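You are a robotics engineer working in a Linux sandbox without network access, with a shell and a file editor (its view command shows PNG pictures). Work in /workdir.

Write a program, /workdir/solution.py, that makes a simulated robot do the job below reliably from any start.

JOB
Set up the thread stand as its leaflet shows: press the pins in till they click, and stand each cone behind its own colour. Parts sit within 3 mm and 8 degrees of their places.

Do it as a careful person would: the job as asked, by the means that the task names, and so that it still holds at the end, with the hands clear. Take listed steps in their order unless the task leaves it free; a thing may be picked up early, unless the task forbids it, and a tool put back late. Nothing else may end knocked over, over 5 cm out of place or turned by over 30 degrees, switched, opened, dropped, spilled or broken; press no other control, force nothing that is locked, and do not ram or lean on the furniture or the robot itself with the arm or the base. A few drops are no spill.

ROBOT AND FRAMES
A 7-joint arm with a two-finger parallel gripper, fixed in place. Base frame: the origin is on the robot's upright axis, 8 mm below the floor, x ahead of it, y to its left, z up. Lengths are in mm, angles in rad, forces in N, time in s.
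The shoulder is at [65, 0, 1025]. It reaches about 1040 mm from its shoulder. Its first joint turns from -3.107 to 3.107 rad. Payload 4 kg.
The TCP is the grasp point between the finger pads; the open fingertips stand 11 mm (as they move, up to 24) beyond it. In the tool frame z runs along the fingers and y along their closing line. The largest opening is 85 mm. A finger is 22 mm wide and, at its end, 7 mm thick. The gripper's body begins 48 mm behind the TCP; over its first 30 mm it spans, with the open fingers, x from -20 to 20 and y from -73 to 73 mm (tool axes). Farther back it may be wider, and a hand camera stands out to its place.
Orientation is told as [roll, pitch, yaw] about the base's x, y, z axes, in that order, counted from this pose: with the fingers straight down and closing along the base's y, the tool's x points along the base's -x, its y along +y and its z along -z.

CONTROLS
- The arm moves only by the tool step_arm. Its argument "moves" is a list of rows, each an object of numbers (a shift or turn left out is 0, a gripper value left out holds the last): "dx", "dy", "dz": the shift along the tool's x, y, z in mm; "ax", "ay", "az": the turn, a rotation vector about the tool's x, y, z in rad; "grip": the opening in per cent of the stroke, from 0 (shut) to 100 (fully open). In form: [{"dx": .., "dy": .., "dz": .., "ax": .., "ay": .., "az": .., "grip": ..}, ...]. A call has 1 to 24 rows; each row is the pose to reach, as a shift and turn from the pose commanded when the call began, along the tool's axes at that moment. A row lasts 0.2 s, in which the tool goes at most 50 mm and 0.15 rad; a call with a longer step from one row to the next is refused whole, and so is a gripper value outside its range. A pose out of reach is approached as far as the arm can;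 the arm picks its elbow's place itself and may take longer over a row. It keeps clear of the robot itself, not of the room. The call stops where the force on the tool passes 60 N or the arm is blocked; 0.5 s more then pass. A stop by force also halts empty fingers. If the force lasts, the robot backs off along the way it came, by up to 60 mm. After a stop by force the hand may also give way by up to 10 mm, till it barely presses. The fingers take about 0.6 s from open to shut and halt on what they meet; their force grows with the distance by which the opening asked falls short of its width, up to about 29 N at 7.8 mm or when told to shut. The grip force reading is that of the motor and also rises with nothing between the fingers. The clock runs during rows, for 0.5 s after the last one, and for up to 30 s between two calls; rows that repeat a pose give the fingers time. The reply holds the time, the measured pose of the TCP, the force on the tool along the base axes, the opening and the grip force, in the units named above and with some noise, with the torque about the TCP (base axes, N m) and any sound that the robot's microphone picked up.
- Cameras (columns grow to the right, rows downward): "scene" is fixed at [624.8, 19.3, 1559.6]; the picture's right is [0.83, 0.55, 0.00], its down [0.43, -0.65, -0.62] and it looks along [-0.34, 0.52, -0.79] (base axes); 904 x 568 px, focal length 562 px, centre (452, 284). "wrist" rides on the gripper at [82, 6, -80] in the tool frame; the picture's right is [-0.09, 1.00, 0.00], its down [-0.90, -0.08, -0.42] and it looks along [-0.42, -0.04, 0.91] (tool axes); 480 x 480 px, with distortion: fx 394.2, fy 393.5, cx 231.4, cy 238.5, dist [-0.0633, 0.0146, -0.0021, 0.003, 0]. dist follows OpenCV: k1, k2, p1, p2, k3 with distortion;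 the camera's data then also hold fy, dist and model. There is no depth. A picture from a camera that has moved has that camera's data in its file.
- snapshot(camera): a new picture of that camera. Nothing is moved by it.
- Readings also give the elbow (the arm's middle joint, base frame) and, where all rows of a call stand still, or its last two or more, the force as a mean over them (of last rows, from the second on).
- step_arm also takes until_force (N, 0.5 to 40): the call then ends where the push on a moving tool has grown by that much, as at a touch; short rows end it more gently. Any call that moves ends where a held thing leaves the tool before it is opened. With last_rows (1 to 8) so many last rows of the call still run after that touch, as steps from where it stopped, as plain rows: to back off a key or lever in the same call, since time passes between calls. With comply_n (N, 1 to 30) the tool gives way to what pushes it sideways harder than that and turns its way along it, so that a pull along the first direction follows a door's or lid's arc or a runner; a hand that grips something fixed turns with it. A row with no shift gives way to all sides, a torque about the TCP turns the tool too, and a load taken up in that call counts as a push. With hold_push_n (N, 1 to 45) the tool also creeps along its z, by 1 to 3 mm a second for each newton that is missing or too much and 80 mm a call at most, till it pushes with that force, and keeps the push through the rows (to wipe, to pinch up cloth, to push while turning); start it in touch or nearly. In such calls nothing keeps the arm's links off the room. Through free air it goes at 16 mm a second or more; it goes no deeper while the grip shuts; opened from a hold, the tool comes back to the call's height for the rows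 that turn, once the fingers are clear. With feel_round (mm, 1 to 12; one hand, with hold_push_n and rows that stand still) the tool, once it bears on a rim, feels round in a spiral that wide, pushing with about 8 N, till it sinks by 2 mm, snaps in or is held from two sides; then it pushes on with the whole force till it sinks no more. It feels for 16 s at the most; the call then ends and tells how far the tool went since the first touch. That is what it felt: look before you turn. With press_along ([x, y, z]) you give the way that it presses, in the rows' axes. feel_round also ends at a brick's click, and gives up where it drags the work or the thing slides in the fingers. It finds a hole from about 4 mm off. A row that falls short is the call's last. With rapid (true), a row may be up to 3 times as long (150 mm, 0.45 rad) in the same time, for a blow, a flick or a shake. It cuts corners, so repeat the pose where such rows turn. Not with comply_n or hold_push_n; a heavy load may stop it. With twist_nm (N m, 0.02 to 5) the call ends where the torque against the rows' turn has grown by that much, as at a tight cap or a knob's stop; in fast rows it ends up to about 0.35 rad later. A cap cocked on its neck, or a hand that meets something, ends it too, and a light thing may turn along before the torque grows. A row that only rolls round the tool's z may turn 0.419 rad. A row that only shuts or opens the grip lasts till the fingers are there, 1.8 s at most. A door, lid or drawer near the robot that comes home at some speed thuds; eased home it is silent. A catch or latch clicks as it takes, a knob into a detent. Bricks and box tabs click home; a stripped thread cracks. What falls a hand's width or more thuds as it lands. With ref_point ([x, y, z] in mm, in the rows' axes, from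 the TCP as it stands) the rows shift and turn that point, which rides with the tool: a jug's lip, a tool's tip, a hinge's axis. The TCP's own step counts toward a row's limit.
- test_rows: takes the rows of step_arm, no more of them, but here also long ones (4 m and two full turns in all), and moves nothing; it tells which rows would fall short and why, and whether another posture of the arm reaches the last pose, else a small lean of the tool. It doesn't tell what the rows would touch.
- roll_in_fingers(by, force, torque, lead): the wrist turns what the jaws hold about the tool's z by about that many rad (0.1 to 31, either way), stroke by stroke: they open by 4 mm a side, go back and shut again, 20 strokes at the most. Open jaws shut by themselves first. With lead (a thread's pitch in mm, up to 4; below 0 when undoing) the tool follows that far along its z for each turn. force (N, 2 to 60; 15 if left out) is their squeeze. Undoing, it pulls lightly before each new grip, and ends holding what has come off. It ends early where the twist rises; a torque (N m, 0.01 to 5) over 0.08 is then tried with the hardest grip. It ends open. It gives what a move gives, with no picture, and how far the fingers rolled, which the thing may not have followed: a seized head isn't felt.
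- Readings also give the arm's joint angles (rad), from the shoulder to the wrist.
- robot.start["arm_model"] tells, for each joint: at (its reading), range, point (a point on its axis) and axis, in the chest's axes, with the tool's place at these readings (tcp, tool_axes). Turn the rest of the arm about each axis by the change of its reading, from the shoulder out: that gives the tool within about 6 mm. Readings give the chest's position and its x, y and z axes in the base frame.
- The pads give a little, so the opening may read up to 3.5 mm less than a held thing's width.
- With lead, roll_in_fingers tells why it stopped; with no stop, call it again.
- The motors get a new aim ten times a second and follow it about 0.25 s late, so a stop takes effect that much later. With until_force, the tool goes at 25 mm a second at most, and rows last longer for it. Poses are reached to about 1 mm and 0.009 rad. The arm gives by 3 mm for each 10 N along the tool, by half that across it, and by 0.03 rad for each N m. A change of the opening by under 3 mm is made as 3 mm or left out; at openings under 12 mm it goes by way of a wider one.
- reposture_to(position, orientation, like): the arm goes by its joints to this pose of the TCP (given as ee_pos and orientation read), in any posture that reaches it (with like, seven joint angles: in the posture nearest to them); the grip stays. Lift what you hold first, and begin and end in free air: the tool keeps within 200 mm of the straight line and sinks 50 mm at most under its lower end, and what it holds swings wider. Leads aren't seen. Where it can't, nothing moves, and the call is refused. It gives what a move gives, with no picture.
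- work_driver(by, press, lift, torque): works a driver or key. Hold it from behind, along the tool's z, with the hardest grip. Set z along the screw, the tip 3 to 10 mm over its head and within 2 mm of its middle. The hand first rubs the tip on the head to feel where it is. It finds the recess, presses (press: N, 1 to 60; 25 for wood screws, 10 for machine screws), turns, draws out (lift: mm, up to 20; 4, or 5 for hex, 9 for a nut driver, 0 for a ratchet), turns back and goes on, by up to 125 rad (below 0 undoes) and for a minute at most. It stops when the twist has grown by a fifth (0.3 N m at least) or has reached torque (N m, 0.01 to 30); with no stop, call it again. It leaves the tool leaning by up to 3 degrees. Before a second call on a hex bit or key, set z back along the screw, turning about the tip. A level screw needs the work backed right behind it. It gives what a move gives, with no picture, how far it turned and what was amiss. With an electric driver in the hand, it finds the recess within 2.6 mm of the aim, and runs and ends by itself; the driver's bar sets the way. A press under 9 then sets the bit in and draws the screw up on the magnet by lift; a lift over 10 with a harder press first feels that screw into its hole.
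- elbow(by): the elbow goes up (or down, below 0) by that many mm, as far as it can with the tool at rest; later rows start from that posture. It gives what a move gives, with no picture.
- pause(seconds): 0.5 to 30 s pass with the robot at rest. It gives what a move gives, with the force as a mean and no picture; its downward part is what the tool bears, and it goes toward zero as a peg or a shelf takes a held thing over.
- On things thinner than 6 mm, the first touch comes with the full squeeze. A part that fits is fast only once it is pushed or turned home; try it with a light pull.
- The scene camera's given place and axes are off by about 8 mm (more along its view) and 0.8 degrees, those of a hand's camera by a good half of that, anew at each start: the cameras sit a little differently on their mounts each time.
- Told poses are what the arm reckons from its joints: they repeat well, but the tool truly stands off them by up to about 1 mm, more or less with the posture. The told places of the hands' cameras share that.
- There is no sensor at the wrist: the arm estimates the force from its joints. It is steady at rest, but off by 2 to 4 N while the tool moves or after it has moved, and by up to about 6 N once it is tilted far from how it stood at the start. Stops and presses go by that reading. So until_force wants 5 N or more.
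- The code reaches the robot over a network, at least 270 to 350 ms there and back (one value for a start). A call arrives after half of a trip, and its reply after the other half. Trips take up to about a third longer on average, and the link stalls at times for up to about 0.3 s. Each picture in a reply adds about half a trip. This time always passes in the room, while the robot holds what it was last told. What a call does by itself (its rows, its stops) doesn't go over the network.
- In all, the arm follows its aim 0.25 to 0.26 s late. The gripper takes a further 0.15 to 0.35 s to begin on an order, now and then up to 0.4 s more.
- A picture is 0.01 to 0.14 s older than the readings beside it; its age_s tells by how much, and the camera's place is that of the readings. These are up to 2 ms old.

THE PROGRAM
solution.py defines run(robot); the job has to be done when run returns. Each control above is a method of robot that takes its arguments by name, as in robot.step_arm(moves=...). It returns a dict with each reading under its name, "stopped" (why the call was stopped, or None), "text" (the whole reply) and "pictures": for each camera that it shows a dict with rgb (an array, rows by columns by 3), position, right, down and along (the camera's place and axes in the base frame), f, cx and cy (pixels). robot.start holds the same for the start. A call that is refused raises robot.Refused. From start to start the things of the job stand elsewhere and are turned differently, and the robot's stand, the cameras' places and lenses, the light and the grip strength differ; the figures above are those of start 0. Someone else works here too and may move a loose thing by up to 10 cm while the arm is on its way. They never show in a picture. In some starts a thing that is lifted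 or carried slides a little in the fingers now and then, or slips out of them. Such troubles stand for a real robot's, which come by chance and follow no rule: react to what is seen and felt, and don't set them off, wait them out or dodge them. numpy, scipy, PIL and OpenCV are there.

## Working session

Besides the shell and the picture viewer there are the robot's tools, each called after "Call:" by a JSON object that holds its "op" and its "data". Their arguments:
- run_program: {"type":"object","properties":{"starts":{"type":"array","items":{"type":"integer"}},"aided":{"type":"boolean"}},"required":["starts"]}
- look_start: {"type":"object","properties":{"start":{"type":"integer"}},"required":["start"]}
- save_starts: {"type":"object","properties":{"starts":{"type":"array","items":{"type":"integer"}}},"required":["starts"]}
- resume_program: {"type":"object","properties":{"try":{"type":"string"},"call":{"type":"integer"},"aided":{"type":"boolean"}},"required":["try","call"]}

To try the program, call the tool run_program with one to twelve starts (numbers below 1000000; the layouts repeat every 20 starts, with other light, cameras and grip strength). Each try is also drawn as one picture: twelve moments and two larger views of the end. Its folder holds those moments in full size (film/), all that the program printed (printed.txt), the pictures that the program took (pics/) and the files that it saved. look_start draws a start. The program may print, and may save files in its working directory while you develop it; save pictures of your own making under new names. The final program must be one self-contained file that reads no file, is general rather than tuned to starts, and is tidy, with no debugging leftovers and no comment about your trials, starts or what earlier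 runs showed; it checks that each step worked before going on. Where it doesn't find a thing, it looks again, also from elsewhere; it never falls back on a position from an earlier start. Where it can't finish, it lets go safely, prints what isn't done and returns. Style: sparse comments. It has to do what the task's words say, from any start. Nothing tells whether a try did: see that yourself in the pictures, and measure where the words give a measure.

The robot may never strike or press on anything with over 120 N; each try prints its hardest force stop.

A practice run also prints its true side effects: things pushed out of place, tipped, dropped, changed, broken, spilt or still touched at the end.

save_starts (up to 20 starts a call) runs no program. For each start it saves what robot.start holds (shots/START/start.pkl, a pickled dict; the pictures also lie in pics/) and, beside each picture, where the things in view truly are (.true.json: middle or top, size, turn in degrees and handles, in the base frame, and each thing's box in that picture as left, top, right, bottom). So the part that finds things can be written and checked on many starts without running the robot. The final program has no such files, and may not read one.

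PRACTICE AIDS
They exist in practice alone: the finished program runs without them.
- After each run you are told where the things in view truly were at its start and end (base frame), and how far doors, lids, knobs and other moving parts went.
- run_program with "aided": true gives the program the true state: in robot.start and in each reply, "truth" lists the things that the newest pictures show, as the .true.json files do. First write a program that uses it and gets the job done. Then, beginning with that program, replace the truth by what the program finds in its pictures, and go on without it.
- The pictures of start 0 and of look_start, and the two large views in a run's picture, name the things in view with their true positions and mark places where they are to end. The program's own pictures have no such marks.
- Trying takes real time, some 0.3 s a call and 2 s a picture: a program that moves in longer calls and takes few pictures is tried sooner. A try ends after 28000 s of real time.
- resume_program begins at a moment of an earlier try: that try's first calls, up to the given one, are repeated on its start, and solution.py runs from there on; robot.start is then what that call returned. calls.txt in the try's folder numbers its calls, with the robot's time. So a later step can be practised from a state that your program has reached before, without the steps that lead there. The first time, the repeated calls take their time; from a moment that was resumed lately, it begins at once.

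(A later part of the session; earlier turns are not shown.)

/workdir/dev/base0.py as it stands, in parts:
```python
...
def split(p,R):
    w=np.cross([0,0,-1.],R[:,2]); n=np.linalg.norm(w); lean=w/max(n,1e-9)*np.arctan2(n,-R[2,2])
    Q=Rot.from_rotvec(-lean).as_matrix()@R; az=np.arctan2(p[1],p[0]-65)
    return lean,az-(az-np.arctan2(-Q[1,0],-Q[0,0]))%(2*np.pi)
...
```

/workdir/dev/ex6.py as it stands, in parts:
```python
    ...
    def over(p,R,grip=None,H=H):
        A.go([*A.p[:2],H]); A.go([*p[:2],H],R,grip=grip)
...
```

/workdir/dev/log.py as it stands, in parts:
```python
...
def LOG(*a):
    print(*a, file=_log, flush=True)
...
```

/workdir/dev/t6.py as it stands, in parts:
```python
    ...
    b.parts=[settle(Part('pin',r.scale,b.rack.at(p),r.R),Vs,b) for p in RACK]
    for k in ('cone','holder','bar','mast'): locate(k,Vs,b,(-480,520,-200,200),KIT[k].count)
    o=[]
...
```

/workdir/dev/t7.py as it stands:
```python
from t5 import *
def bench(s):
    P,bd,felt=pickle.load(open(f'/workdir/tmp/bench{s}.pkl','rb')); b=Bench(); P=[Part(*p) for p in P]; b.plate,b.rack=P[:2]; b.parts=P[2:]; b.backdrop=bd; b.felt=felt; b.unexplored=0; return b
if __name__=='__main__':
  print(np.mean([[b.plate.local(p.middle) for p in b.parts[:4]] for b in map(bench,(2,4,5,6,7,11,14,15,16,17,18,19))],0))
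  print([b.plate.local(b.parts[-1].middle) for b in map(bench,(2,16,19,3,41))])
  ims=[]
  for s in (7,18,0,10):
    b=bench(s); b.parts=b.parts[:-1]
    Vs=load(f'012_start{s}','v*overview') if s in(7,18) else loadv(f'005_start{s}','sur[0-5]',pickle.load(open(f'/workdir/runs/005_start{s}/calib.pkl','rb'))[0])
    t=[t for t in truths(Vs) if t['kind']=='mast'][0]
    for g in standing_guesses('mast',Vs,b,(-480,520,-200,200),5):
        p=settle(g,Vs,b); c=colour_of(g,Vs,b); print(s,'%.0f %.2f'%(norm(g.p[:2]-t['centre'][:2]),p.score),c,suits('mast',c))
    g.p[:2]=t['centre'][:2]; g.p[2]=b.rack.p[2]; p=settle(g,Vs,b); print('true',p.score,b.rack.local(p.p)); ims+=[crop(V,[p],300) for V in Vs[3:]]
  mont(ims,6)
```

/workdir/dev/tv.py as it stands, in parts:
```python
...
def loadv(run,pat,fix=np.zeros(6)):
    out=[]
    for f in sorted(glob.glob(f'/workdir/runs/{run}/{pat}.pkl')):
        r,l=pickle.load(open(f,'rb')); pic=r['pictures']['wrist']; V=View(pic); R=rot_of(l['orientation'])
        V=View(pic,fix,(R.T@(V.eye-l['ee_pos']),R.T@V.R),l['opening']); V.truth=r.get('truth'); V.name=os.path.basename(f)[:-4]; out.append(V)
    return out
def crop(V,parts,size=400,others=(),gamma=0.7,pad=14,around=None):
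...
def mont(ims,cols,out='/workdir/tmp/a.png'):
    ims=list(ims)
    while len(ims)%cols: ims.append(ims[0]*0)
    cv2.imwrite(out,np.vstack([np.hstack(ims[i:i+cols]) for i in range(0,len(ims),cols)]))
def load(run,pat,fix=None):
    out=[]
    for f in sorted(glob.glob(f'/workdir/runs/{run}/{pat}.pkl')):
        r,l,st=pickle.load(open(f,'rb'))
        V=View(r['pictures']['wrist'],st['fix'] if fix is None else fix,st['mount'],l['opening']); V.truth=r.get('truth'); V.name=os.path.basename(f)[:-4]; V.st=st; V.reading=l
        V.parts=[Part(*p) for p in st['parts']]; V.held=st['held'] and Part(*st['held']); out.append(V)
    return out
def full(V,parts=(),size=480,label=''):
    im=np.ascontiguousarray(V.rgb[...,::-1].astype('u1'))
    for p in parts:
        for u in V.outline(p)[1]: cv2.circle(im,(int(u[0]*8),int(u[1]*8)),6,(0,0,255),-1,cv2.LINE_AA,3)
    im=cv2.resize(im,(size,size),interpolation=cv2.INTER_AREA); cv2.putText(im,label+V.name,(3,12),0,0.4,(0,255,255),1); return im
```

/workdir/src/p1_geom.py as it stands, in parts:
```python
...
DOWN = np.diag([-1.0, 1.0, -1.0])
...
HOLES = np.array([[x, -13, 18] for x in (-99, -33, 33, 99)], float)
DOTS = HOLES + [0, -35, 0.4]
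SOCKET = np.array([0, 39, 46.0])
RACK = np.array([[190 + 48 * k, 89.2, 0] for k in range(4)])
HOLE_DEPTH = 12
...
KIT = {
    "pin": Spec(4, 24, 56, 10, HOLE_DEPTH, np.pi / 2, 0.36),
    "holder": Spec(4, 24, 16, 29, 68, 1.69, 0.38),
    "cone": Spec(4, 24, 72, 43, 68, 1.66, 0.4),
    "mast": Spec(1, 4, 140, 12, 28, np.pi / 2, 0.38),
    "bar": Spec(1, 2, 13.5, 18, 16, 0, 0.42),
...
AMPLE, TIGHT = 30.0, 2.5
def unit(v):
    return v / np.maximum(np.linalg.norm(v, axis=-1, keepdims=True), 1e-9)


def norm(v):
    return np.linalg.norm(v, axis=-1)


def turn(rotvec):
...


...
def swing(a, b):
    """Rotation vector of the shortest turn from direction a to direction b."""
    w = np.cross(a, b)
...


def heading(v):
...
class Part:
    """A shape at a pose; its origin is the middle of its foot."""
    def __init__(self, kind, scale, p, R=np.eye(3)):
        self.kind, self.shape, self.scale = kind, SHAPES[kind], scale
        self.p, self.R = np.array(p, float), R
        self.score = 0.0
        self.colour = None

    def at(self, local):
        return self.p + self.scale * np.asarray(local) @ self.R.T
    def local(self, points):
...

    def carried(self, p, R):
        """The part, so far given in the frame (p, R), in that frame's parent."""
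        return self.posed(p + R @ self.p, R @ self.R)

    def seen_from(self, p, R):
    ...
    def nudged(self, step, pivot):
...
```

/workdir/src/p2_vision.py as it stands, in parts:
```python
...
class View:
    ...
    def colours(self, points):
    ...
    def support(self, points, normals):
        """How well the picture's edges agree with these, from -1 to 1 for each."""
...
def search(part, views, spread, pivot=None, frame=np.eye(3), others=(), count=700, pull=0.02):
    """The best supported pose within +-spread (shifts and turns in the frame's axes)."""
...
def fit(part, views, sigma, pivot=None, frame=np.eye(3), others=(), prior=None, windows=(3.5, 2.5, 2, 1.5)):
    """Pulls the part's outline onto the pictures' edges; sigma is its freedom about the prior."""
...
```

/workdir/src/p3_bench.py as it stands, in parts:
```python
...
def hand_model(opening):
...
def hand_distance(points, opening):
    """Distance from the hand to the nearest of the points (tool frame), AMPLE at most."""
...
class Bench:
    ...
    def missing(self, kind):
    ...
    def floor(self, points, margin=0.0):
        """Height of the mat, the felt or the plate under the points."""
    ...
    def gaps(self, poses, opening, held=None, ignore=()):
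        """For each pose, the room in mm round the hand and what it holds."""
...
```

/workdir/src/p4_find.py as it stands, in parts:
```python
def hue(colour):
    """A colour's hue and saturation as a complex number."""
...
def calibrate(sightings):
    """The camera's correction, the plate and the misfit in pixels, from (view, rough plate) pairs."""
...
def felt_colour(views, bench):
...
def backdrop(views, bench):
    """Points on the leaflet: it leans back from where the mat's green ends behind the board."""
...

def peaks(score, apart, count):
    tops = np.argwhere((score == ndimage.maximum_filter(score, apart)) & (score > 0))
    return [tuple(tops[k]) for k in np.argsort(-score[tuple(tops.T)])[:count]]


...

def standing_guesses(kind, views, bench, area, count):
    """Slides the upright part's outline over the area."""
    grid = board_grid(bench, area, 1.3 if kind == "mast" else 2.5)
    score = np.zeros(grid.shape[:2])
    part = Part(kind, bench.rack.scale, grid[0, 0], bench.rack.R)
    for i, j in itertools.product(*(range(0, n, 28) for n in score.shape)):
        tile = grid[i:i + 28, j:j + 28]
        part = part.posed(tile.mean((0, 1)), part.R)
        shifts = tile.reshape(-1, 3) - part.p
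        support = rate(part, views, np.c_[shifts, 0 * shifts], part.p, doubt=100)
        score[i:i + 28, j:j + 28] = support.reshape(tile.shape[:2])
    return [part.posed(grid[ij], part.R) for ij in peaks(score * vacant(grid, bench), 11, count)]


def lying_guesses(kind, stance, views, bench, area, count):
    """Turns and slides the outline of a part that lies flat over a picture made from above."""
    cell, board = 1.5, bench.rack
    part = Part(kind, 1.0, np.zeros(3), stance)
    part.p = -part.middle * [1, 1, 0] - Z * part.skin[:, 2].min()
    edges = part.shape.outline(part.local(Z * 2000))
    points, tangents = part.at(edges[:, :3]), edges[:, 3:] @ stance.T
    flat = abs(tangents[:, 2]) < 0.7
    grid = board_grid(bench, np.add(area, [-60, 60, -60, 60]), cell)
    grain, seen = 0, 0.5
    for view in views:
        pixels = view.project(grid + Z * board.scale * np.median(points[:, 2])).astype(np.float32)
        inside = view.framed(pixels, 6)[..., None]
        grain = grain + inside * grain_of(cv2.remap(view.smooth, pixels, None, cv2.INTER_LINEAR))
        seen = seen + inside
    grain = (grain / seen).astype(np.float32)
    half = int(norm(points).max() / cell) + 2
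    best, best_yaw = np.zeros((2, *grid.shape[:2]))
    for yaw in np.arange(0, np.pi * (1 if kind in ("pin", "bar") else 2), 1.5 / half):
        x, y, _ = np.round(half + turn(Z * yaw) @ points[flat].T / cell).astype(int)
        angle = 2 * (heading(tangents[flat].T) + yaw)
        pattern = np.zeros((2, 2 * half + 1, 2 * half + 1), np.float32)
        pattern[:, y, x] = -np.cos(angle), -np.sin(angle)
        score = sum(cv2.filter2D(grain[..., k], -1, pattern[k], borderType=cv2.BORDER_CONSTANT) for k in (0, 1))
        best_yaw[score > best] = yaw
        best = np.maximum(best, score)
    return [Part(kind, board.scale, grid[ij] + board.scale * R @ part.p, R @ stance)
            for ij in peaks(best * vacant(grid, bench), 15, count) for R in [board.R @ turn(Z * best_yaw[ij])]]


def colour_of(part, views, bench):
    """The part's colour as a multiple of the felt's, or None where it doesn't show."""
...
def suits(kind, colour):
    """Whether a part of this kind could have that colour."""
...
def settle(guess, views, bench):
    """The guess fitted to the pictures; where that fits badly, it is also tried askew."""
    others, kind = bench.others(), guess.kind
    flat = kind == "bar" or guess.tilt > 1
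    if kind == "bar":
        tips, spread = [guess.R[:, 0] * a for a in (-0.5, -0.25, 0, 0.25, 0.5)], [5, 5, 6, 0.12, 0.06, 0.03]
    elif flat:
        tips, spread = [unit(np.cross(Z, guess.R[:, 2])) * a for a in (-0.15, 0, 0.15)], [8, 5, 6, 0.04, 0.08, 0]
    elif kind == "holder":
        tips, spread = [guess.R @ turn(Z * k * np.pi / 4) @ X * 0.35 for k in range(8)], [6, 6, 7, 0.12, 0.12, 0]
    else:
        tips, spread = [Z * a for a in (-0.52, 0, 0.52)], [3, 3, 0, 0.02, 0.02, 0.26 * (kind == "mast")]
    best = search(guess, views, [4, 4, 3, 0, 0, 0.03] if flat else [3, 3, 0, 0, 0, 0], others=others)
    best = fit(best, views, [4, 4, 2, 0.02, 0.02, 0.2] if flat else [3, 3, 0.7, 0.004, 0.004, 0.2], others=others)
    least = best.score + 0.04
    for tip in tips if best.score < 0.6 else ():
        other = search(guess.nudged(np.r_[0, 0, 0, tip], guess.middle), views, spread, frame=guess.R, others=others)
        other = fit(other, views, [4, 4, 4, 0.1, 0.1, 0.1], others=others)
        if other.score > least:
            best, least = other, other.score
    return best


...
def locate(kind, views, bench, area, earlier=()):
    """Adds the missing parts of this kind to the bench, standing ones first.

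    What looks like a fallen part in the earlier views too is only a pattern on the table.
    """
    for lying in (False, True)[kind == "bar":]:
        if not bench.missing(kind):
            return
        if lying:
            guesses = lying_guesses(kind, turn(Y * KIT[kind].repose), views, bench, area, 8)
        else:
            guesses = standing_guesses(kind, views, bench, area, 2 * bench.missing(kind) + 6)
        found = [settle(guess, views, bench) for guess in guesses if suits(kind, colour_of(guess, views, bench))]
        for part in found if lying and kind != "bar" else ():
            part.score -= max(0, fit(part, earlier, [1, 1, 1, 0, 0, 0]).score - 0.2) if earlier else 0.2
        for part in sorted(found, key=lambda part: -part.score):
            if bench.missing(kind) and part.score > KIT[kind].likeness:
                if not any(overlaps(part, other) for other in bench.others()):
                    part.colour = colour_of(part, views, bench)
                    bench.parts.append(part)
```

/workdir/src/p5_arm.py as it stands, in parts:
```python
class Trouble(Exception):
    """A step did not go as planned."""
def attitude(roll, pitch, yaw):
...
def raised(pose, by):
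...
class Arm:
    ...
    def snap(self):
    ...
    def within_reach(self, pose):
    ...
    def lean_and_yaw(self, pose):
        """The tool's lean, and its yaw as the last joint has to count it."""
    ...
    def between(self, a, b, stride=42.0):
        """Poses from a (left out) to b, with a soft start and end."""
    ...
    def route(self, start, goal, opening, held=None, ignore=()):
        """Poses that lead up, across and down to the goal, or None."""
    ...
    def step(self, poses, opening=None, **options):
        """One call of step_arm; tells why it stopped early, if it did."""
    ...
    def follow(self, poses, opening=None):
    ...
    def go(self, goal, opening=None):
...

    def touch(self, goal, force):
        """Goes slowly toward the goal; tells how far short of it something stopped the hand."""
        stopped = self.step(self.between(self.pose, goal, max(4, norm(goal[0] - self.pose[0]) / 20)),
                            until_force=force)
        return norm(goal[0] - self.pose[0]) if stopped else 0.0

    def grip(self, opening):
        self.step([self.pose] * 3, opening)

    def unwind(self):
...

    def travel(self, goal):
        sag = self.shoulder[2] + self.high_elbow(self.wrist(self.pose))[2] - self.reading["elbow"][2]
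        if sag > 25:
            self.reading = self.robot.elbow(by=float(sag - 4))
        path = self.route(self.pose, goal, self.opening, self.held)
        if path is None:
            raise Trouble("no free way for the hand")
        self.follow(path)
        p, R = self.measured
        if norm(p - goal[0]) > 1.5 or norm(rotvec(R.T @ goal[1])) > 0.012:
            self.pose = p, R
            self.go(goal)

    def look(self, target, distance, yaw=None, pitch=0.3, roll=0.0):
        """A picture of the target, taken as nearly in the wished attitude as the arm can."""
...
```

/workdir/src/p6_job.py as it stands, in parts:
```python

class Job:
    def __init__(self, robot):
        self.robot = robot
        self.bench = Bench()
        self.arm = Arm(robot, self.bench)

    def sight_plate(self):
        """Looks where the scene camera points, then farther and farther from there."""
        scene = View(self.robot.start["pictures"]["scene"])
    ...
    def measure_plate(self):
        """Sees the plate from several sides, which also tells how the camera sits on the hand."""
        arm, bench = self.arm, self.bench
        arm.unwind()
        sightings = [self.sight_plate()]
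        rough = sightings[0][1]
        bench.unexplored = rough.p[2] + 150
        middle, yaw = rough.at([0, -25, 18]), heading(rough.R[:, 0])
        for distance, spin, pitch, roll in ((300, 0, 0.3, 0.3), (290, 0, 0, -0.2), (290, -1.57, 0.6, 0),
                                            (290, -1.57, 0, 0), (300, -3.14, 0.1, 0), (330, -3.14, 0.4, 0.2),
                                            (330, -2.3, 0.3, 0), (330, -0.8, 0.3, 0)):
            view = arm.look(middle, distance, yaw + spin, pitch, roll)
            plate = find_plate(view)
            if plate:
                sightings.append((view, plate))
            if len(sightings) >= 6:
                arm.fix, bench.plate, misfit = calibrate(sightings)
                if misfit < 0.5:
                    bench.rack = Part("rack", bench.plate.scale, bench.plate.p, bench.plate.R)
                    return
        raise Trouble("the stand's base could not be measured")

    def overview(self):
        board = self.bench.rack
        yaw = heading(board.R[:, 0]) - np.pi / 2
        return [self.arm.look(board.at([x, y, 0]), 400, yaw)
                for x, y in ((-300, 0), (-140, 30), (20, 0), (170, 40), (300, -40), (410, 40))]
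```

```bash
cd /workdir/dev && sed -i 's/,KIT\[k\].count)/)/' t6.py && cat > t8.py <<'EOF'
from tv import *
ims=[]
fix,s,a,c=pickle.load(open('/workdir/runs/008_start1/calib.pkl','rb'))
Vs=loadv('008_start1','pin0[abc]',fix); rack=Part('rack',s,c,turn(Z*a))
P=fit(search(Part('pin',s,[513,367,c[2]]),Vs,[3,3,0,0,0,0],others=[rack]),Vs,[3,3,.1,.01,.01,0],others=[rack]); print(P.p-c,P.R[:,2])
for V in Vs: ims.append(crop(V,[P],320,[rack],around=P.at([[-5,-5,70],[5,5,70],[-5,5,82],[5,-5,82]]))); ims.append(crop(V,[P],320,[rack]))
for V in loadv('008_start1','pin0[def]',fix)+loadv('010_start1','hol0[b-f]',fix)+loadv('010_start1','hol3[c-f]',fix): ims.append(full(V,size=320))
mont(ims,6)
EOF
python t8.py; python t6.py 3
```

```text
[187.86 -70.93  -0.04] [0. 0. 1.]
3 leaflet 1098 [245 245 250 225 220 210 200 200 200 310 315]
   13 p 0.47 d0.8 z0 | c 0.61 d0.6 z-0 | h 0.57 d0.5 z0 | b 0.68 d0.3 z-0 y-0 29s
```

View /workdir/tmp/a.png

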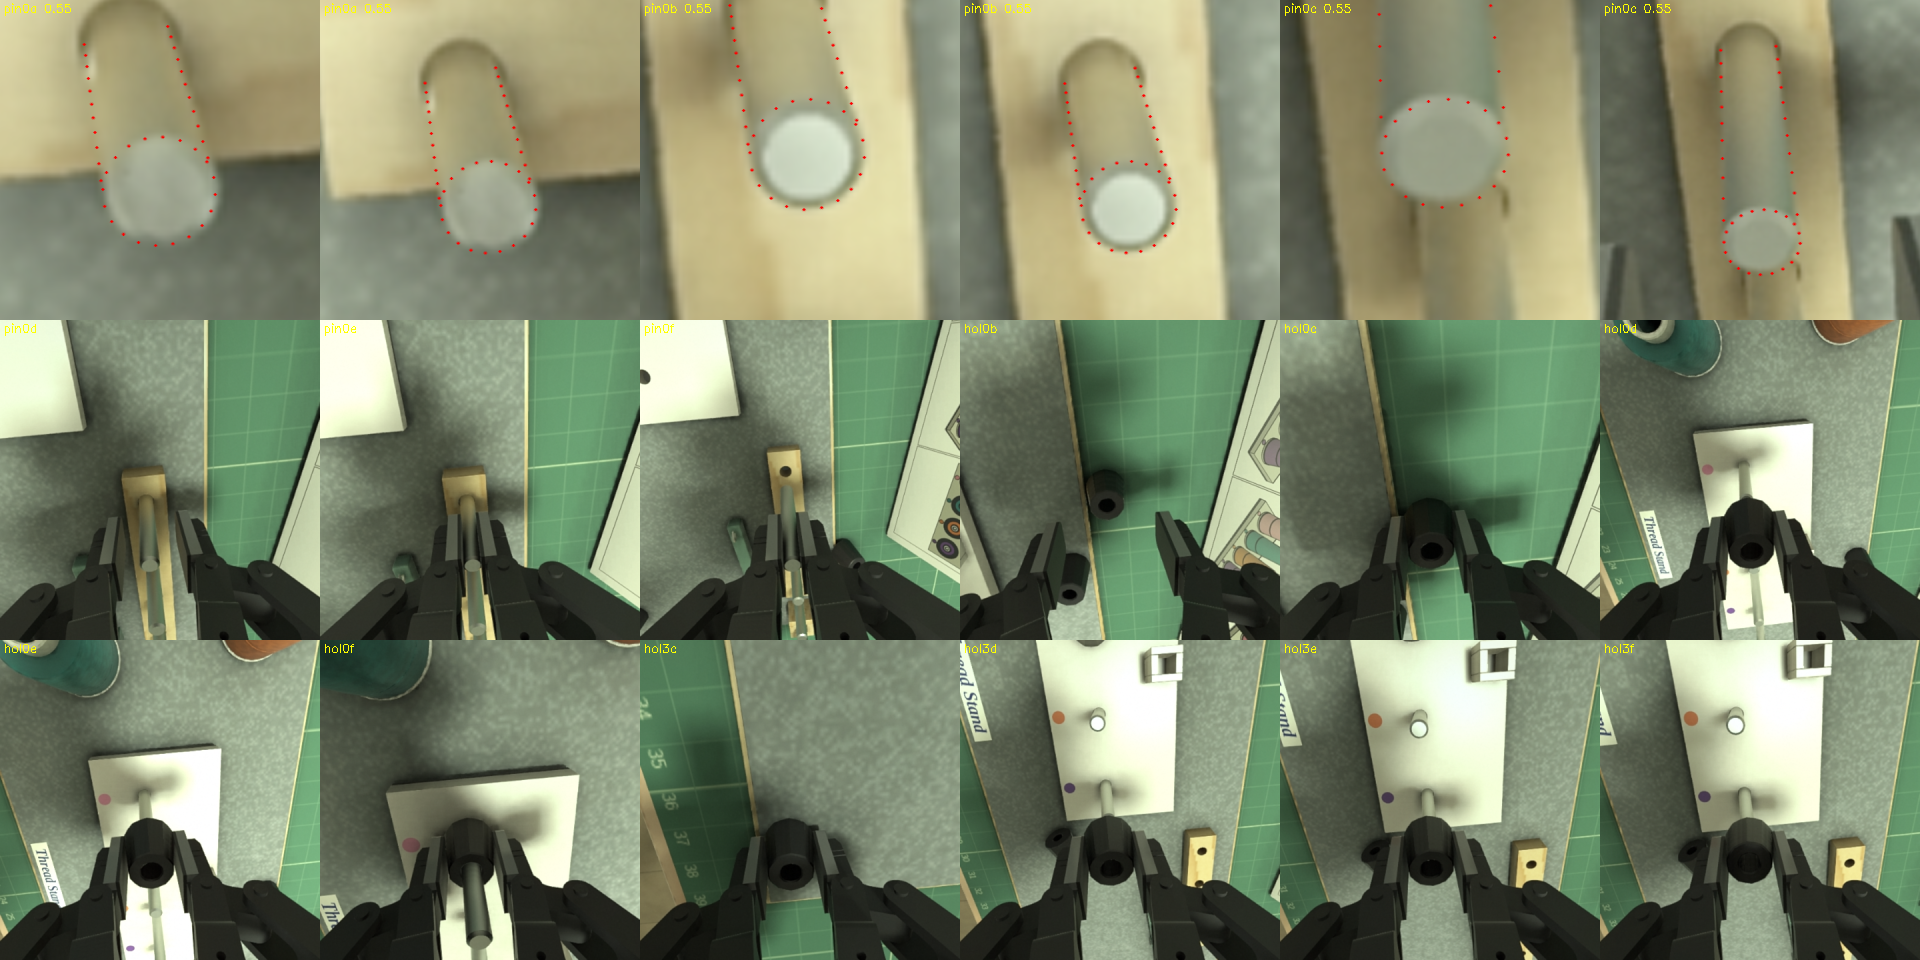

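```bash
cd /workdir && python - <<'EOF'
f='src/p4_find.py'; t=open(f).read()
t=t.replace('''    else:
        tips, spread = [Z * a for a in (-0.52, 0, 0.52)], [3, 3, 0, 0.02, 0.02, 0.26 * (kind == "mast")]
''','''    elif kind == "mast":
        tips, spread = [Z * a for a in (-0.52, 0, 0.52)], [3, 3, 0, 0.02, 0.02, 0.26]
''').replace('''    flat = kind == "bar" or guess.tilt > 1
''','''    flat, tips = kind == "bar" or guess.tilt > 1, []
''').replace("[3, 3, 0.7, 0.004, 0.004, 0.2]","[3, 3, 0.5, 0.006, 0.006, 0.2]")
open(f,'w').write(t)
f='dev/t7.py'; t=open(f).read()
t=t.replace("for s in (7,18,0,10):","for s in (3,):").replace("b.parts=b.parts[:-1]","b.parts=b.parts[:13]")
open(f,'w').write(t)
EOF
cd dev; python t7.py | tail -6
```

```text
3 433 0.26 [1.64 1.62 1.7 ] False
3 423 0.28 [1.73 1.7  1.73] False
3 414 0.28 [1.73 1.71 1.75] False
3 442 0.31 [1.64 1.63 1.71] False
3 0 0.66 [0.76 0.71 0.61] True
true 0.6551540656092936 [394.5   89.26  -0.04]
```

```bash
cd /workdir && python - <<'EOF'
f='src/p4_find.py'; t=open(f).read()
t=t.replace("views, bench, area, 8)","views, bench, area)").replace("standing_guesses(kind, views, bench, area, 2 * bench.missing(kind) + 6)","standing_guesses(kind, views, bench, area)")
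t=t.replace("bench, area, count):","bench, area):").replace(", 11, count)",", 11)").replace(", 15, count)",", 15)").replace("def peaks(score, apart, count):","def peaks(score, apart, count=40):")
t=t.replace('''        found = [settle(guess, views, bench) for guess in guesses if suits(kind, colour_of(guess, views, bench))]
''','''        guesses = [guess for guess in guesses if suits(kind, colour_of(guess, views, bench))]
        found = [settle(guess, views, bench) for guess in guesses[:bench.missing(kind) + 6]]
''')
open(f,'w').write(t)
f='src/p5_arm.py'; t=open(f).read()
a=t.index('    def touch('); b=t.index('    def grip(')
t=t[:a]+'''    def touch(self, goal, force):
        """Goes toward the goal, slowly at the end; tells how far short of it the hand was stopped."""
        p, R = goal
        back, length = unit(self.pose[0] - p), norm(self.pose[0] - p)
        left = np.r_[np.arange(0, min(10, length), 1.7), np.arange(10, length, max(5, length / 17))]
        stopped = self.step([(p + back * d, R) for d in left[::-1]], until_force=force)
        return norm(self.pose[0] - p) if stopped else 0.0

'''+t[b:]
t=t.replace("def travel(self, goal):","def travel(self, goal, opening=None):")
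t=t.replace("path = self.route(self.pose, goal, self.opening, self.held)","path = self.route(self.pose, goal, opening or self.opening, self.held)")
t=t.replace("        self.follow(path)\n","        self.follow(path, opening)\n")
open(f,'w').write(t)
f='src/p1_geom.py'; t=open(f).read()
t=t.replace("        self.colour = None\n","        self.colour = None\n        self.seated = False\n")
t=t.replace('''    def carried(self''','''    def adopt(self, other):
        self.p, self.R, self.score = other.p, other.R, other.score

    def carried(self''')
open(f,'w').write(t)
f='src/p6_job.py'; t=open(f).read()
a=t.index('    def overview(')
t=t[:a]+'''    def overview(self, spin=-np.pi / 2):
        board = self.bench.rack
        return [self.arm.look(board.at([x, y, 0]), 400, heading(board.R[:, 0]) + spin)
                for x, y in ((-300, 0), (-140, 30), (20, 0), (170, 40), (300, -40), (410, 40))]

    def survey(self):
        arm, bench = self.arm, self.bench
        close_views = self.measure_plate()
        self.first_views = views = self.overview()
        arm.fix, bench.plate, _ = calibrate([(view, bench.plate) for view in close_views + views])
        bench.rack = Part("rack", bench.plate.scale, bench.plate.p, bench.plate.R)
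        bench.felt = felt_colour(views, bench)
        bench.backdrop = backdrop(views, bench)
        self.dots = np.median([view.colours(bench.plate.at(DOTS)) for view in close_views], 0) / bench.felt
        pins = [settle(Part("pin", bench.rack.scale, p, bench.rack.R), views, bench) for p in bench.rack.at(RACK)]
        bench.parts = [pin for pin in pins if pin.score > 0.3]
        for kind in ("cone", "holder", "bar", "mast", "pin"):
            locate(kind, views, bench, WHOLE_AREA)
        if any(map(bench.missing, KIT)):
            self.seek()
        bench.unexplored = 0

    def seek(self, near=None):
        """Looks for the parts that are missing: round the given place first, then all over."""
        arm, bench = self.arm, self.bench
        yaw = heading(bench.rack.R[:, 0]) - np.pi / 2
        arm.grip(85)
        views = []
        for sweep in range(near is None, 3):
            if sweep == 0:
                x, y, _ = bench.rack.local(near)
                views += [arm.look(bench.rack.at([x + dx, y + dy, 0]), 380, yaw)
                          for dx, dy in ((-80, -40), (0, 60), (80, -40))]
                area = (x - 170, x + 170, y - 170, y + 170)
            else:
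                views += self.overview(-np.pi / 2 if sweep == 1 else -0.3)
                area = WHOLE_AREA
            for kind in KIT:
                locate(kind, views, bench, area, self.first_views)
            if not any(map(bench.missing, KIT)):
                return

    def seat(self, kind, spot):
        plate = self.bench.plate
        return Part(kind, plate.scale, plate.at(spot), plate.R)

    def effort(self, pose, opening, part, rise):
        """How awkward it is to come straight down to this pose from that far above."""
        strain = max(self.arm.strain(pose), self.arm.strain(raised(pose, rise)))
        if strain > 0.95:
            return np.inf
        gap = self.bench.gaps([pose], KIT[part.kind].width, ignore=[part])[0]
        if gap > TIGHT:
            column = [raised(pose, h) for h in (0, 12, 25, 40, 60, 85, 115, 150, 190)]
            gap = min(gap, *self.bench.gaps(column, opening, ignore=[part]))
        return strain ** 2 + 5 * max(0, 1 - gap / 16) ** 3 if gap > TIGHT + 0.5 else np.inf

    def best_put(self, held, seat, opening, start, part):
        """The cost and the tool's pose for setting what is held on its seat."""
        def cost(pose):
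            detour = norm(self.arm.lean_and_yaw(pose) - self.arm.lean_and_yaw(start))
            return self.effort(pose, opening, part, KIT[seat.kind].travel + HOVER) + 0.06 * detour

        poses = [(seat.p - R @ held.p, R) for Q in turns(seat) for R in [Q @ held.R.T]]
        return min(((cost(pose), pose) for pose in poses), key=lambda choice: choice[0])

    def best_grasp(self, part, seat):
        """The opening and the tool's pose for a hold that also suits the seat."""
        arm, spec = self.arm, KIT[part.kind]
        pads = hand_model(spec.width)[3][:16]
        best, least = None, np.inf
        for lean, play in itertools.product(LEANS, (15, 8)):
            opening = spec.width * part.scale + play
            base = 1.5 * lean ** 2 + 0.5 * (play < 10)
            if base > least:
                continue
            choices = []
            for Q in turns(part):
                R = Q @ turn(Y * lean) @ DOWN
                p = part.at(Z * spec.hold) - PAD * R[:, 2]
                tips = p + pads @ R.T
                lift = max(0, 2.5 - (tips[:, 2] - self.bench.floor(tips, 3)).min())
                pose = p + Z * lift, R
                held = part.seen_from(*pose)
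                if hand_distance(held.skin, opening) > 2 and lift < 6:
                    detour = norm(arm.lean_and_yaw(pose) - arm.lean_and_yaw(arm.pose))
                    choices.append((base + self.effort(pose, opening, part, APPROACH) + 0.06 * detour, pose, held))
            cost, pose, held = min(choices, key=lambda choice: choice[0], default=(np.inf, None, None))
            if cost < least:
                cost += self.best_put(held, seat, opening, pose, part)[0]
            if cost < least:
                best, least = (opening, pose), cost
        if best is None:
            raise Trouble(f"the hand cannot get at the {part.kind}")
        return best

    def pick(self, part, seat):
        arm, bench, spec = self.arm, self.bench, KIT[part.kind]
        opening, grasp = self.best_grasp(part, seat)
        arm.travel(raised(grasp, APPROACH), opening)
        view, others = arm.snap(), bench.others(part)
        seen = search(part, [view], [4, 4, 0, 0, 0, 0], others=others)
        lean = 0.004 if part.tilt < 0.1 else 0.05
        seen = fit(seen, [view], [3, 3, 0.5, lean, lean, 0.03], others=others, prior=part)
        if seen.score < FAINT:
            bench.parts.remove(part)
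            raise Trouble(f"the {part.kind} is not where it was")
        Q = seen.R @ part.R.T
        grasp = seen.p + Q @ (grasp[0] - part.p), Q @ grasp[1]
        part.adopt(seen)
        arm.go(raised(grasp, APPROACH - 8))
        if arm.touch(grasp, 8) > 4:
            bench.parts.remove(part)
            raise Trouble(f"the fingers met something on their way to the {part.kind}")
        arm.grip(0)
        bench.parts.remove(part)
        if abs(arm.opening - spec.width * part.scale) > 4:
            raise Trouble(f"the fingers missed the {part.kind}")
        arm.held = part.seen_from(*arm.measured)
        arm.held = between_pads(arm.held)
        arm.follow(arm.between(arm.pose, raised(arm.pose, 45), 12))

    def check_hold(self, view):
        """Measures how the part lies in the fingers; tells how far its foot had moved."""
        held, (p, R) = self.arm.held, view.tool
        part = held.carried(p, R)
        pivot = part.at(Z * KIT[part.kind].hold)
        best = fit(part, [view], [0.8, 0.4, 1, 0.005, 0.01, 0.005], pivot, R)
        slid = search(part, [view], [6, 0, 12, 0, 0.35, 0], pivot, R, count=2500)
        slid = fit(slid, [view], [3, 0.4, 3, 0.005, 0.06, 0.005], pivot, R)
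        if slid.score > best.score + 0.06:
            best = slid
        self.arm.held = best.seen_from(p, R)
        return norm(best.p - part.p)

    def check_plate(self, view, others):
        plate = self.bench.plate
        seen = fit(search(plate, [view], [2, 2, 0, 0, 0, 0], others=others), [view], [2, 2, 0, 0, 0, 0.002],
                   others=others, prior=plate)
        if seen.score > FAINT:
            plate.adopt(seen)

    def put(self, spot, support):
        """Brings the held part over its seat, measures both, and slides it home."""
        arm, bench = self.arm, self.bench
        kind, spec = arm.held.kind, KIT[arm.held.kind]
        opening = arm.opening + 13
        for _ in range(3):
            cost, pose = self.best_put(arm.held, self.seat(kind, spot), opening, arm.pose, arm.held)
            if cost == np.inf:
                raise Trouble(f"the {kind} cannot be brought to its seat as it is held")
            hover = raised(pose, spec.travel + HOVER)
            if kind in ("mast", "bar"):
                aside = [(hover[0] + d * hover[1][:, 1], hover[1]) for d in (22, -22)]
                hover = min(aside, key=arm.strain)
            arm.travel(hover)
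            view, planned = arm.snap(), arm.held
            if self.check_hold(view) < 4:
                break
        load = arm.held.carried(*view.tool)
        self.check_plate(view, bench.parts + [load])
        seat = self.seat(kind, spot)
        mouth = seat.at(Z * spec.travel)
        if support and kind != "cone":
            others = bench.others(support) + [load]
            seen = search(support, [view], [0, 0, 0, 0.02, 0.02, 0], support.p, others=others)
            seen = fit(seen, [view], [0.5, 0.5, 0.15, 0.02, 0.02, 0.01], support.p, others=others, prior=support)
            if seen.score > FAINT:
                support.adopt(seen)
            mouth = support.top
        R = pose[1] @ turn(swing(arm.held.R[:, 2], planned.R[:, 2]))
        entry, home = ((foot - R @ arm.held.p, R) for foot in (mouth, seat.p))
        arm.go(raised(entry, 20))
        if kind == "pin":
            self.press_in(entry, home)
        else:
            self.slide_on(entry, home)
        seat.colour, arm.held = arm.held.colour, None
        arm.grip(opening)
        arm.follow(arm.between(arm.pose, raised(arm.pose, APPROACH + 15), 20))
        return seat

    def press_in(self, entry, home):
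        arm = self.arm
        arm.clicked = False
        arm.go(raised(entry, 4))
        arm.step([arm.pose], hold_push_n=30, feel_round=4, press_along=(-arm.pose[1][2]).tolist())
        if not arm.clicked and arm.pose[0][2] > entry[0][2] - 5:
            raise Trouble("the pin did not find its hole")

    def slide_on(self, entry, home):
        """Tries the mouth at the aim, then round it, lifting off between tries."""
        arm = self.arm
        for offset in HOPS:
            above = entry[0] + offset + 4 * Z, entry[1]
            arm.follow([raised(arm.pose, max(0, above[0][2] - arm.pose[0][2]))] + arm.between(arm.pose, above)[-1:] * 2)
            if arm.touch(raised(above, -12), 6) < 3:
                break
        else:
            raise Trouble(f"the {arm.held.kind} did not go onto its seat")
        for force in (8, 16, 28):
            if arm.touch((home[0] + offset / 2 - 4 * Z, home[1]), force) < 6.5:
                return
            if arm.held.kind == "cone":
                return

    def confirm(self, seat):
        """Looks at the part where it was let go, and enters it there."""
        bench, view = self.bench, self.arm.snap()
        others = bench.others()
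        part = search(seat, [view], [1, 1, 5, 0.03, 0.03, 0], seat.p, others=others)
        part = fit(part, [view], [0.5, 0.5, 2, 0.02, 0.02, 0.03], seat.p, others=others, prior=seat)
        part.seated = True
        part.p = seat.p
        bench.parts.append(part)
        return part

    def install(self, kind, spot, support=None, dot=None):
        arm, bench = self.arm, self.bench
        for _ in range(4):
            try:
                if not arm.held:
                    self.pick(self.choose(kind, dot), self.seat(kind, spot))
                return self.confirm(self.put(spot, support))
            except Trouble as trouble:
                print(f"Trying again: {trouble}.")
                self.recover()
        raise Trouble(f"a {kind} could not be put in place")

    def choose(self, kind, dot):
        """The loose part to take next: the cone of that dot, else the one with the most room."""
        bench = self.bench
        if dot is not None:
            loose = [cone for cone, k in self.cones_by_dot() if k == dot and not cone.seated]
        else:
            loose = [part for part in bench.parts if part.kind == kind and not part.seated]
        if not loose:
            raise Trouble(f"no {kind} was found")
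        return max(loose, key=lambda part: -sum(1 / (1 + norm(part.p - o.p)) ** 2 for o in bench.parts if o is not part))

    def cones_by_dot(self):
        cones = [part for part in self.bench.parts if part.kind == "cone"]
        unlike = np.reshape([np.angle(hue(cone.colour) / hue(self.dots)) ** 2 for cone in cones], (-1, 4))
        return [(cones[i], k) for i, k in zip(*linear_sum_assignment(unlike))]

    def recover(self):
        arm = self.arm
        near = arm.pose[0]
        if arm.held and arm.opening < 4:
            arm.held = None
        if not arm.held:
            arm.grip(arm.opening + 10)
        arm.follow([arm.within_reach(raised(arm.pose, h)) for h in range(10, 70, 15)])
        if not arm.held and any(map(self.bench.missing, KIT)):
            self.seek(near)

    def assemble(self):
        self.survey()
        pins = [self.install("pin", hole - Z * HOLE_DEPTH) for hole in HOLES]
        for hole, pin in zip(HOLES, pins):
            self.install("holder", hole, pin)
        for _, k in sorted(self.cones_by_dot(), key=lambda pair: norm(pair[0].p - self.arm.shoulder)):
            self.install("cone", HOLES[k], pins[k], k)
        mast = self.install("mast", SOCKET - Z * KIT["mast"].travel)
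        self.install("bar", SOCKET + Z * (170 - KIT["mast"].travel), mast)
        self.arm.look(self.bench.plate.at(Z * 60), 400)


def run(robot):
    Job(robot).assemble()
'''
t=t.replace('''                    bench.rack = Part("rack", bench.plate.scale, bench.plate.p, bench.plate.R)
                    return
''','''                    bench.rack = Part("rack", bench.plate.scale, bench.plate.p, bench.plate.R)
                    return [view for view, _ in sightings]
''')
t=t.replace('''class Job:''','''WHOLE_AREA = (-500, 540, -210, 220)
LEANS = np.radians([0, 15, -15, 30, -30, 42, -42, 55, -55])
HOPS = [r * turn(Z * 2 * np.pi * k / n) @ X for r, n in ((0, 1), (1.2, 6), (2.3, 10)) for k in range(n)]
PAD, APPROACH, HOVER = 14, 60, 45
FAINT = 0.22


def turns(part):
    """The part's axes, in each of the ways that it can be turned about its own z."""
    ways = KIT[part.kind].ways
    return [part.R @ turn(Z * 2 * np.pi * k / ways) for k in range(ways)]


def between_pads(held):
    """The part (tool frame) as the closing fingers square and centre it."""
    pivot = held.at(Z * KIT[held.kind].hold)
    across = max((Q[:, 1] for Q in turns(held)), key=lambda axis: axis[1])
    return held.nudged(np.r_[-pivot * Y, swing(across, Y)], pivot)


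class Job:''')
open(f,'w').write(t)
EOF
cat > dev/log2.py <<'EOF'
_fit = fit
def fit(part, views, sigma, *a, **k):
    r = _fit(part, views, sigma, *a, **k)
    n = sys._getframe(1).f_code.co_name
    if n not in ("settle", "locate"):
        ref = k.get("prior") or part
        LOG("     fit", n, r.kind, "score %.2f" % r.score, "mid", r.middle, "dfoot", r.p - ref.p, "dtop", r.top - ref.top, "tilt %.1f" % np.degrees(r.tilt))
    return r
def truth_near(arm, part):
    T = [t for t in arm.truth or [] if part.kind in t["name"].split()[-1]]
    if T:
        t = min(T, key=lambda t: norm(part.middle - t["centre"]))
        return t["name"], t["centre"], "tilt", t["tilt"], "yaw", t["yaw"], "truth-mine", t["centre"] - part.middle
_confirm = Job.confirm
def confirm(self, seat, *a):
    try:
        return _confirm(self, seat, *a)
    finally:
        LOG("  TRUTH seat", truth_near(self.arm, seat))
Job.confirm = confirm
_hold = Job.check_hold
def check_hold(self, view):
    h = self.arm.held
    r = _hold(self, view)
    LOG("  HOLD", h.p, "->", self.arm.held.p, "axis", h.R[:, 2], "->", self.arm.held.R[:, 2], truth_near(self.arm, self.arm.held.carried(*view.tool)))
    return r
Job.check_hold = check_hold
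_install = Job.install
def install(self, kind, *a, **k):
    LOG("INSTALL", kind, "cpu %.0f" % time.process_time())
    return _install(self, kind, *a, **k)
Job.install = install
_print = print
def print(*a):
    _print(*a); LOG("PRINT", *a)
_locate = locate
def locate(kind, views, bench, *a):
    n = len(bench.parts)
    _locate(kind, views, bench, *a)
    for p in bench.parts[n:]: LOG("  FOUND", p.kind, p.middle, "%.2f" % p.score, "tilt %.0f" % np.degrees(p.tilt))
EOF
./mk.sh dev/log.py dev/log2.py
cat > dev/t9.py <<'EOF'
from t7 import *
class Rb: pass
for s in sys.argv[1:]:
    r=Rb(); r.start=pickle.load(open(f'/workdir/shots/{s}/start.pkl','rb')); j=Job(r); b=j.bench=j.arm.bench=bench(s); A=j.arm; t=time.time(); o=[]
    A.pose=(b.rack.at([400,0,320]),attitude(0,.3,heading(b.rack.R[:,0])-1.57))
    for kind,spot in [('pin',h-Z*12) for h in HOLES]+[('holder',h) for h in HOLES]+[('cone',h) for h in HOLES[[1,2,3,0]]]+[('mast',[0,39,18]),('bar',[0,39,188])]:
        try:
            part=j.choose(kind,None) if kind!='cone' else min((p for p in b.parts if p.kind==kind and not p.seated),key=lambda p:norm(p.p-A.shoulder)); seat=j.seat(kind,spot)
            op,g=j.best_grasp(part,seat)
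        except Trouble as e: o.append(str(e)); continue
        r1=A.route(A.pose,raised(g,60),op); held=part.seen_from(*g); b.parts.remove(part); gap=b.gaps([g],op)[0]
        c,p=j.best_put(held,seat,op,g,held); r2=A.route(raised(g,45),raised(p,KIT[kind].travel+45),KIT[kind].width,held)
        o.append('%s L%.0f g%.0f/%.0f r%s/%s'%(kind[0],np.degrees(np.arctan2(held.R[0,2],-held.R[2,2])),gap,b.gaps([p],op)[0],r1 and len(r1),r2 and len(r2)))
        seat.seated=True; b.parts.append(seat); A.pose=raised(p,75)
    print(s,' | '.join(o),'%.0fs'%(time.time()-t))
EOF
cd dev; export OMP_NUM_THREADS=1; (python t6.py 3 8 > ../tmp/o1 2>&1 &  python t6.py 10 41 > ../tmp/o2 2>&1; wait); cat ../tmp/o1 ../tmp/o2;  (python t9.py 2 4 5 6 7 11 14 15 16 > ../tmp/o1 2>&1 &  python t9.py 17 18 19 0 35 3 8 10 41 > ../tmp/o2 2>&1; wait); cat ../tmp/o1 ../tmp/o2
```

```text
3 leaflet 1098 [245 245 250 225 220 210 200 200 200 310 315]
   14 p 0.47 d0.8 z0 | c 0.62 d0.7 z-0 | h 0.57 d0.5 z0 | b 0.68 d0.3 z-0 y-0 | m 0.65 d0.6 z0 y-1 27s
8 leaflet 1098 [245 245 245 250 250 250 250 250 250 255 310]
   14 p 0.47 d1.9 z-1 | c 0.58 d0.9 z-0 | h 0.73 d1.4 z-0 | b 0.69 d1.3 z1 y-0 | m 0.62 d1.8 z0 y-0 25s
10 leaflet 1098 [300 300 230 230 230 255 295 320 380 385 385]
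   14 p 0.45 d0.3 z0 | c 0.58 d0.5 z-1 | h 0.70 d0.3 z0 | b 0.59 d0.2 z1 y0 | m 0.62 d0.8 z-1 y-1 25s
41 leaflet 1098 [240 240 245 250 250 240 225 220 220 240 300]
   14 p 0.55 d1.6 z-0 | c 0.63 d0.7 z-1 | h 0.72 d1.6 z0 | b 0.64 d1.5 z-1 T3/0 y0 | m 0.66 d1.3 z-1 y-4 26s
2 p L-0 g16/30 r18/14 | p L0 g17/22 r12/13 | p L0 g18/27 r11/10 | p L-30 g14/14 r20/16 | h L15 g18/11 r23/13 | h L-0 g17/8 r22/19 | h L-15 g17/11 r16/15 | h L15 g8/10 r18/13 | c L15 g30/17 r16/11 | c L30 g30/23 r10/16 | c L30 g30/23 r13/15 | c L30 g30/15 r17/22 | m L15 g30/30 r18/14 | b L15 g13/11 r23/16 5s
4 p L15 g15/28 r14/13 | p L15 g15/18 r11/13 | p L15 g19/18 r11/10 | p L15 g25/18 r14/9 | h L-0 g26/9 r10/11 | h L-15 g22/13 r18/16 | h L0 g16/12 r12/11 | h L-0 g19/12 r21/18 | c L-15 g30/23 r13/10 | c L30 g30/22 r20/17 | c L30 g26/23 r12/17 | c L30 g30/14 r16/22 | m L15 g30/30 r18/16 | b L-15 g13/12 r21/16 5s
5 p L0 g15/30 r20/19 | p L0 g21/23 r13/16 | p L-0 g22/20 r10/14 | p L-0 g21/30 r8/7 | h L15 g17/9 r17/14 | h L0 g17/12 r18/16 | h L0 g25/9 r15/13 | h L-0 g18/12 r10/11 | c L-0 g30/23 r14/11 | c L-15 g30/23 r10/16 | c L-15 g30/23 r9/15 | c L30 g30/14 r24/17 | m L-0 g30/30 r18/16 | b L15 g13/12 r19/17 4s
6 p L0 g15/30 r18/13 | p L-0 g17/26 r11/13 | p L-0 g17/21 r11/10 | p L0 g25/26 r11/9 | h L-15 g17/10 r10/13 | h L-0 g26/13 r17/16 | h L0 g15/9 r15/14 | h L0 g14/9 r9/10 | c L15 g30/16 r13/10 | c L15 g30/22 r13/14 | c L15 g30/22 r12/17 | c L30 g30/14 r13/22 | m L0 g30/30 r18/16 | b L-15 g6/8 r16/15 4s
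7 p L-0 g17/30 r18/14 | p L0 g18/23 r12/13 | p L-0 g20/29 r11/10 | p L-15 g23/30 r11/10 | h L0 g30/12 r10/10 | h L-0 g16/12 r16/15 | h L0 g18/12 r17/16 | h L-0 g21/9 r10/9 | c L15 g30/24 r14/11 | c L15 g30/15 r8/14 | c L15 g30/15 r16/18 | c L30 g30/16 r17/22 | m L15 g30/30 r19/15 | b L15 g13/12 r19/18 5s
11 p L-0 g16/30 r17/13 | p L-0 g17/26 r11/13 | p L-0 g19/21 r11/10 | p L15 g13/23 r16/9 | h L0 g27/9 r14/13 | h L0 g24/12 r24/22 | h L0 g24/9 r14/13 | h L55 g11/13 r14/31 | c L0 g19/23 r14/11 | c L15 g30/23 r9/13 | c L15 g15/23 r12/17 | c L15 g30/18 r13/13 | m L-0 g30/30 r18/15 | b L15 g12/11 r19/18 4s
14 p L0 g16/30 r18/13 | p L-0 g17/21 r11/13 | p L-0 g17/26 r11/10 | p L-0 g12/30 r14/9 | h L15 g15/12 r19/15 | h L-15 g26/10 r22/15 | h L0 g17/12 r23/16 | h L0 g15/9 r17/9 | c L-0 g30/23 r13/10 | c L15 g30/22 r10/17 | c L15 g30/22 r9/15 | c L15 g30/18 r13/13 | m L-0 g30/30 r18/15 | b L15 g12/11 r18/17 4s
15 p L0 g16/30 r18/13 | p L0 g16/20 r11/13 | p L0 g13/26 r11/10 | p L-30 g11/12 r19/18 | h L0 g18/9 r15/13 | h L-0 g15/12 r11/11 | h L-0 g13/12 r18/13 | h L15 g13/12 r21/20 | c L0 g23/23 r14/10 | c L-15 g30/23 r8/13 | c L-15 g30/23 r12/17 | c L30 g30/21 r24/22 | m L0 g30/30 r17/15 | b L-30 g7/8 r24/24 4s
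16 p L15 g14/30 r14/13 | p L15 g14/15 r11/13 | p L15 g15/19 r11/10 | p L15 g18/19 r16/9 | h L0 g26/9 r8/12 | h L15 g18/10 r11/11 | h L0 g27/12 r17/16 | h L-30 g12/13 r19/17 | c L-15 g27/23 r14/11 | c L-30 g30/23 r10/16 | c L-30 g12/23 r13/15 | c L42 g30/14 r25/18 | m L15 g30/30 r18/15 | b L-15 g13/11 r18/25 5s
17 p L0 g14/30 r14/13 | p L0 g15/26 r12/13 | p L-0 g13/19 r11/10 | p L-30 g13/12 r33/16 | h L-0 g26/11 r14/19 | h L15 g15/10 r16/15 | h L15 g13/12 r14/18 | h L-0 g25/12 r10/9 | c L-0 g23/23 r14/11 | c L15 g30/23 r10/16 | c L15 g30/23 r9/15 | c L15 g30/17 r13/13 | m L0 g30/30 r17/15 | b L0 g14/11 r16/15 4s
18 p L0 g16/26 r18/14 | p L-0 g19/23 r12/13 | p L0 g19/29 r11/10 | p L-15 g16/30 r11/10 | h L15 g28/9 r17/14 | h L0 g29/13 r12/11 | h L-0 g18/10 r15/14 | h L-15 g15/8 r14/12 | c L0 g30/24 r13/10 | c L15 g30/24 r15/14 | c L30 g30/24 r16/18 | c L30 g30/16 r17/22 | m L0 g30/30 r19/15 | b L0 g15/11 r19/18 5s
19 p L0 g17/30 r18/14 | p L0 g16/27 r12/13 | p L-0 g18/22 r11/10 | p L15 g19/19 r16/9 | h L0 g29/10 r13/19 | h L15 g20/10 r10/10 | h L-0 g18/13 r14/13 | h L0 g17/9 r17/14 | c L15 g30/23 r16/11 | c L30 g19/24 r8/17 | c L30 g30/24 r12/18 | c L30 g30/15 r16/22 | m L-0 g30/30 r18/16 | b L-15 g12/11 r25/24 4s
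0 p L0 g17/30 r18/13 | p L0 g17/20 r11/13 | p L-0 g16/26 r11/10 | p L-15 g16/27 r10/9 | h L30 g18/11 r19/16 | h L15 g11/10 r21/16 | h L0 g27/12 r9/8 | h L15 g15/10 r11/13 | c L15 g22/16 r14/11 | c L15 g30/21 r10/16 | c L15 g30/21 r9/15 | c L30 g30/13 r14/22 | m L15 g30/30 r18/21 | b L-15 g13/11 r18/17 4s
35 p L-0 g17/30 r18/13 | p L-0 g16/26 r11/13 | p L-0 g12/19 r11/10 | p L-30 g11/12 r31/18 | h L0 g16/15 r10/13 | h L0 g16/12 r11/10 | h L0 g19/12 r18/13 | h L15 g14/12 r29/18 | c L-0 g25/23 r14/11 | c L-15 g30/23 r8/13 | c L-15 g30/23 r12/17 | c L30 g30/21 r24/22 | m L-0 g30/30 r17/15 | b L-0 g6/8 r24/21 4s
3 p L0 g17/30 r18/14 | p L0 g18/22 r12/13 | p L0 g18/28 r11/10 | p L-15 g17/25 r11/10 | h L-0 g15/9 r12/13 | h L-15 g15/9 r12/11 | h L0 g10/13 r20/15 | the hand cannot get at the holder | c L-0 g30/24 r13/11 | c L15 g30/23 r8/14 | c L15 g30/23 r12/17 | c L30 g30/15 r17/24 | m L-0 g30/30 r18/15 | b L0 g16/11 r17/18 4s
8 p L0 g18/30 r18/14 | p L-0 g18/23 r12/13 | p L0 g18/29 r11/10 | p L-15 g12/25 r20/10 | h L0 g30/12 r12/18 | h L-0 g29/9 r16/14 | h L15 g20/10 r18/13 | h L15 g14/11 r11/11 | c L15 g30/24 r14/11 | c L15 g30/15 r12/14 | c L15 g30/15 r12/18 | c L30 g30/16 r17/20 | m L15 g30/30 r18/16 | b L-0 g17/11 r18/17 4s
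10 p L15 g14/30 r14/13 | p L15 g14/15 r11/13 | p L15 g15/19 r11/10 | p L-30 g11/13 r32/16 | h L15 g9/10 r25/16 | h L-15 g13/13 r23/19 | h L0 g24/9 r9/9 | h L0 g26/13 r9/10 | c L15 g30/23 r14/11 | c L30 g30/23 r10/16 | c L30 g30/22 r12/15 | c L42 g30/14 r17/26 | m L15 g30/30 r17/15 | b L-15 g13/11 r17/16 5s
41 p L-0 g17/30 r18/13 | p L0 g17/21 r12/13 | p L-0 g17/27 r11/10 | p L-15 g17/23 r11/9 | h L0 g28/12 r12/18 | h L15 g11/10 r20/15 | h L15 g13/9 r13/15 | h L-0 g28/13 r10/10 | c L-0 g30/23 r14/11 | c L-15 g29/23 r11/16 | c L-15 g30/23 r10/15 | c L15 g30/18 r24/14 | m L-15 g30/30 r18/16 | b L-15 g6/8 r18/17 4s
```

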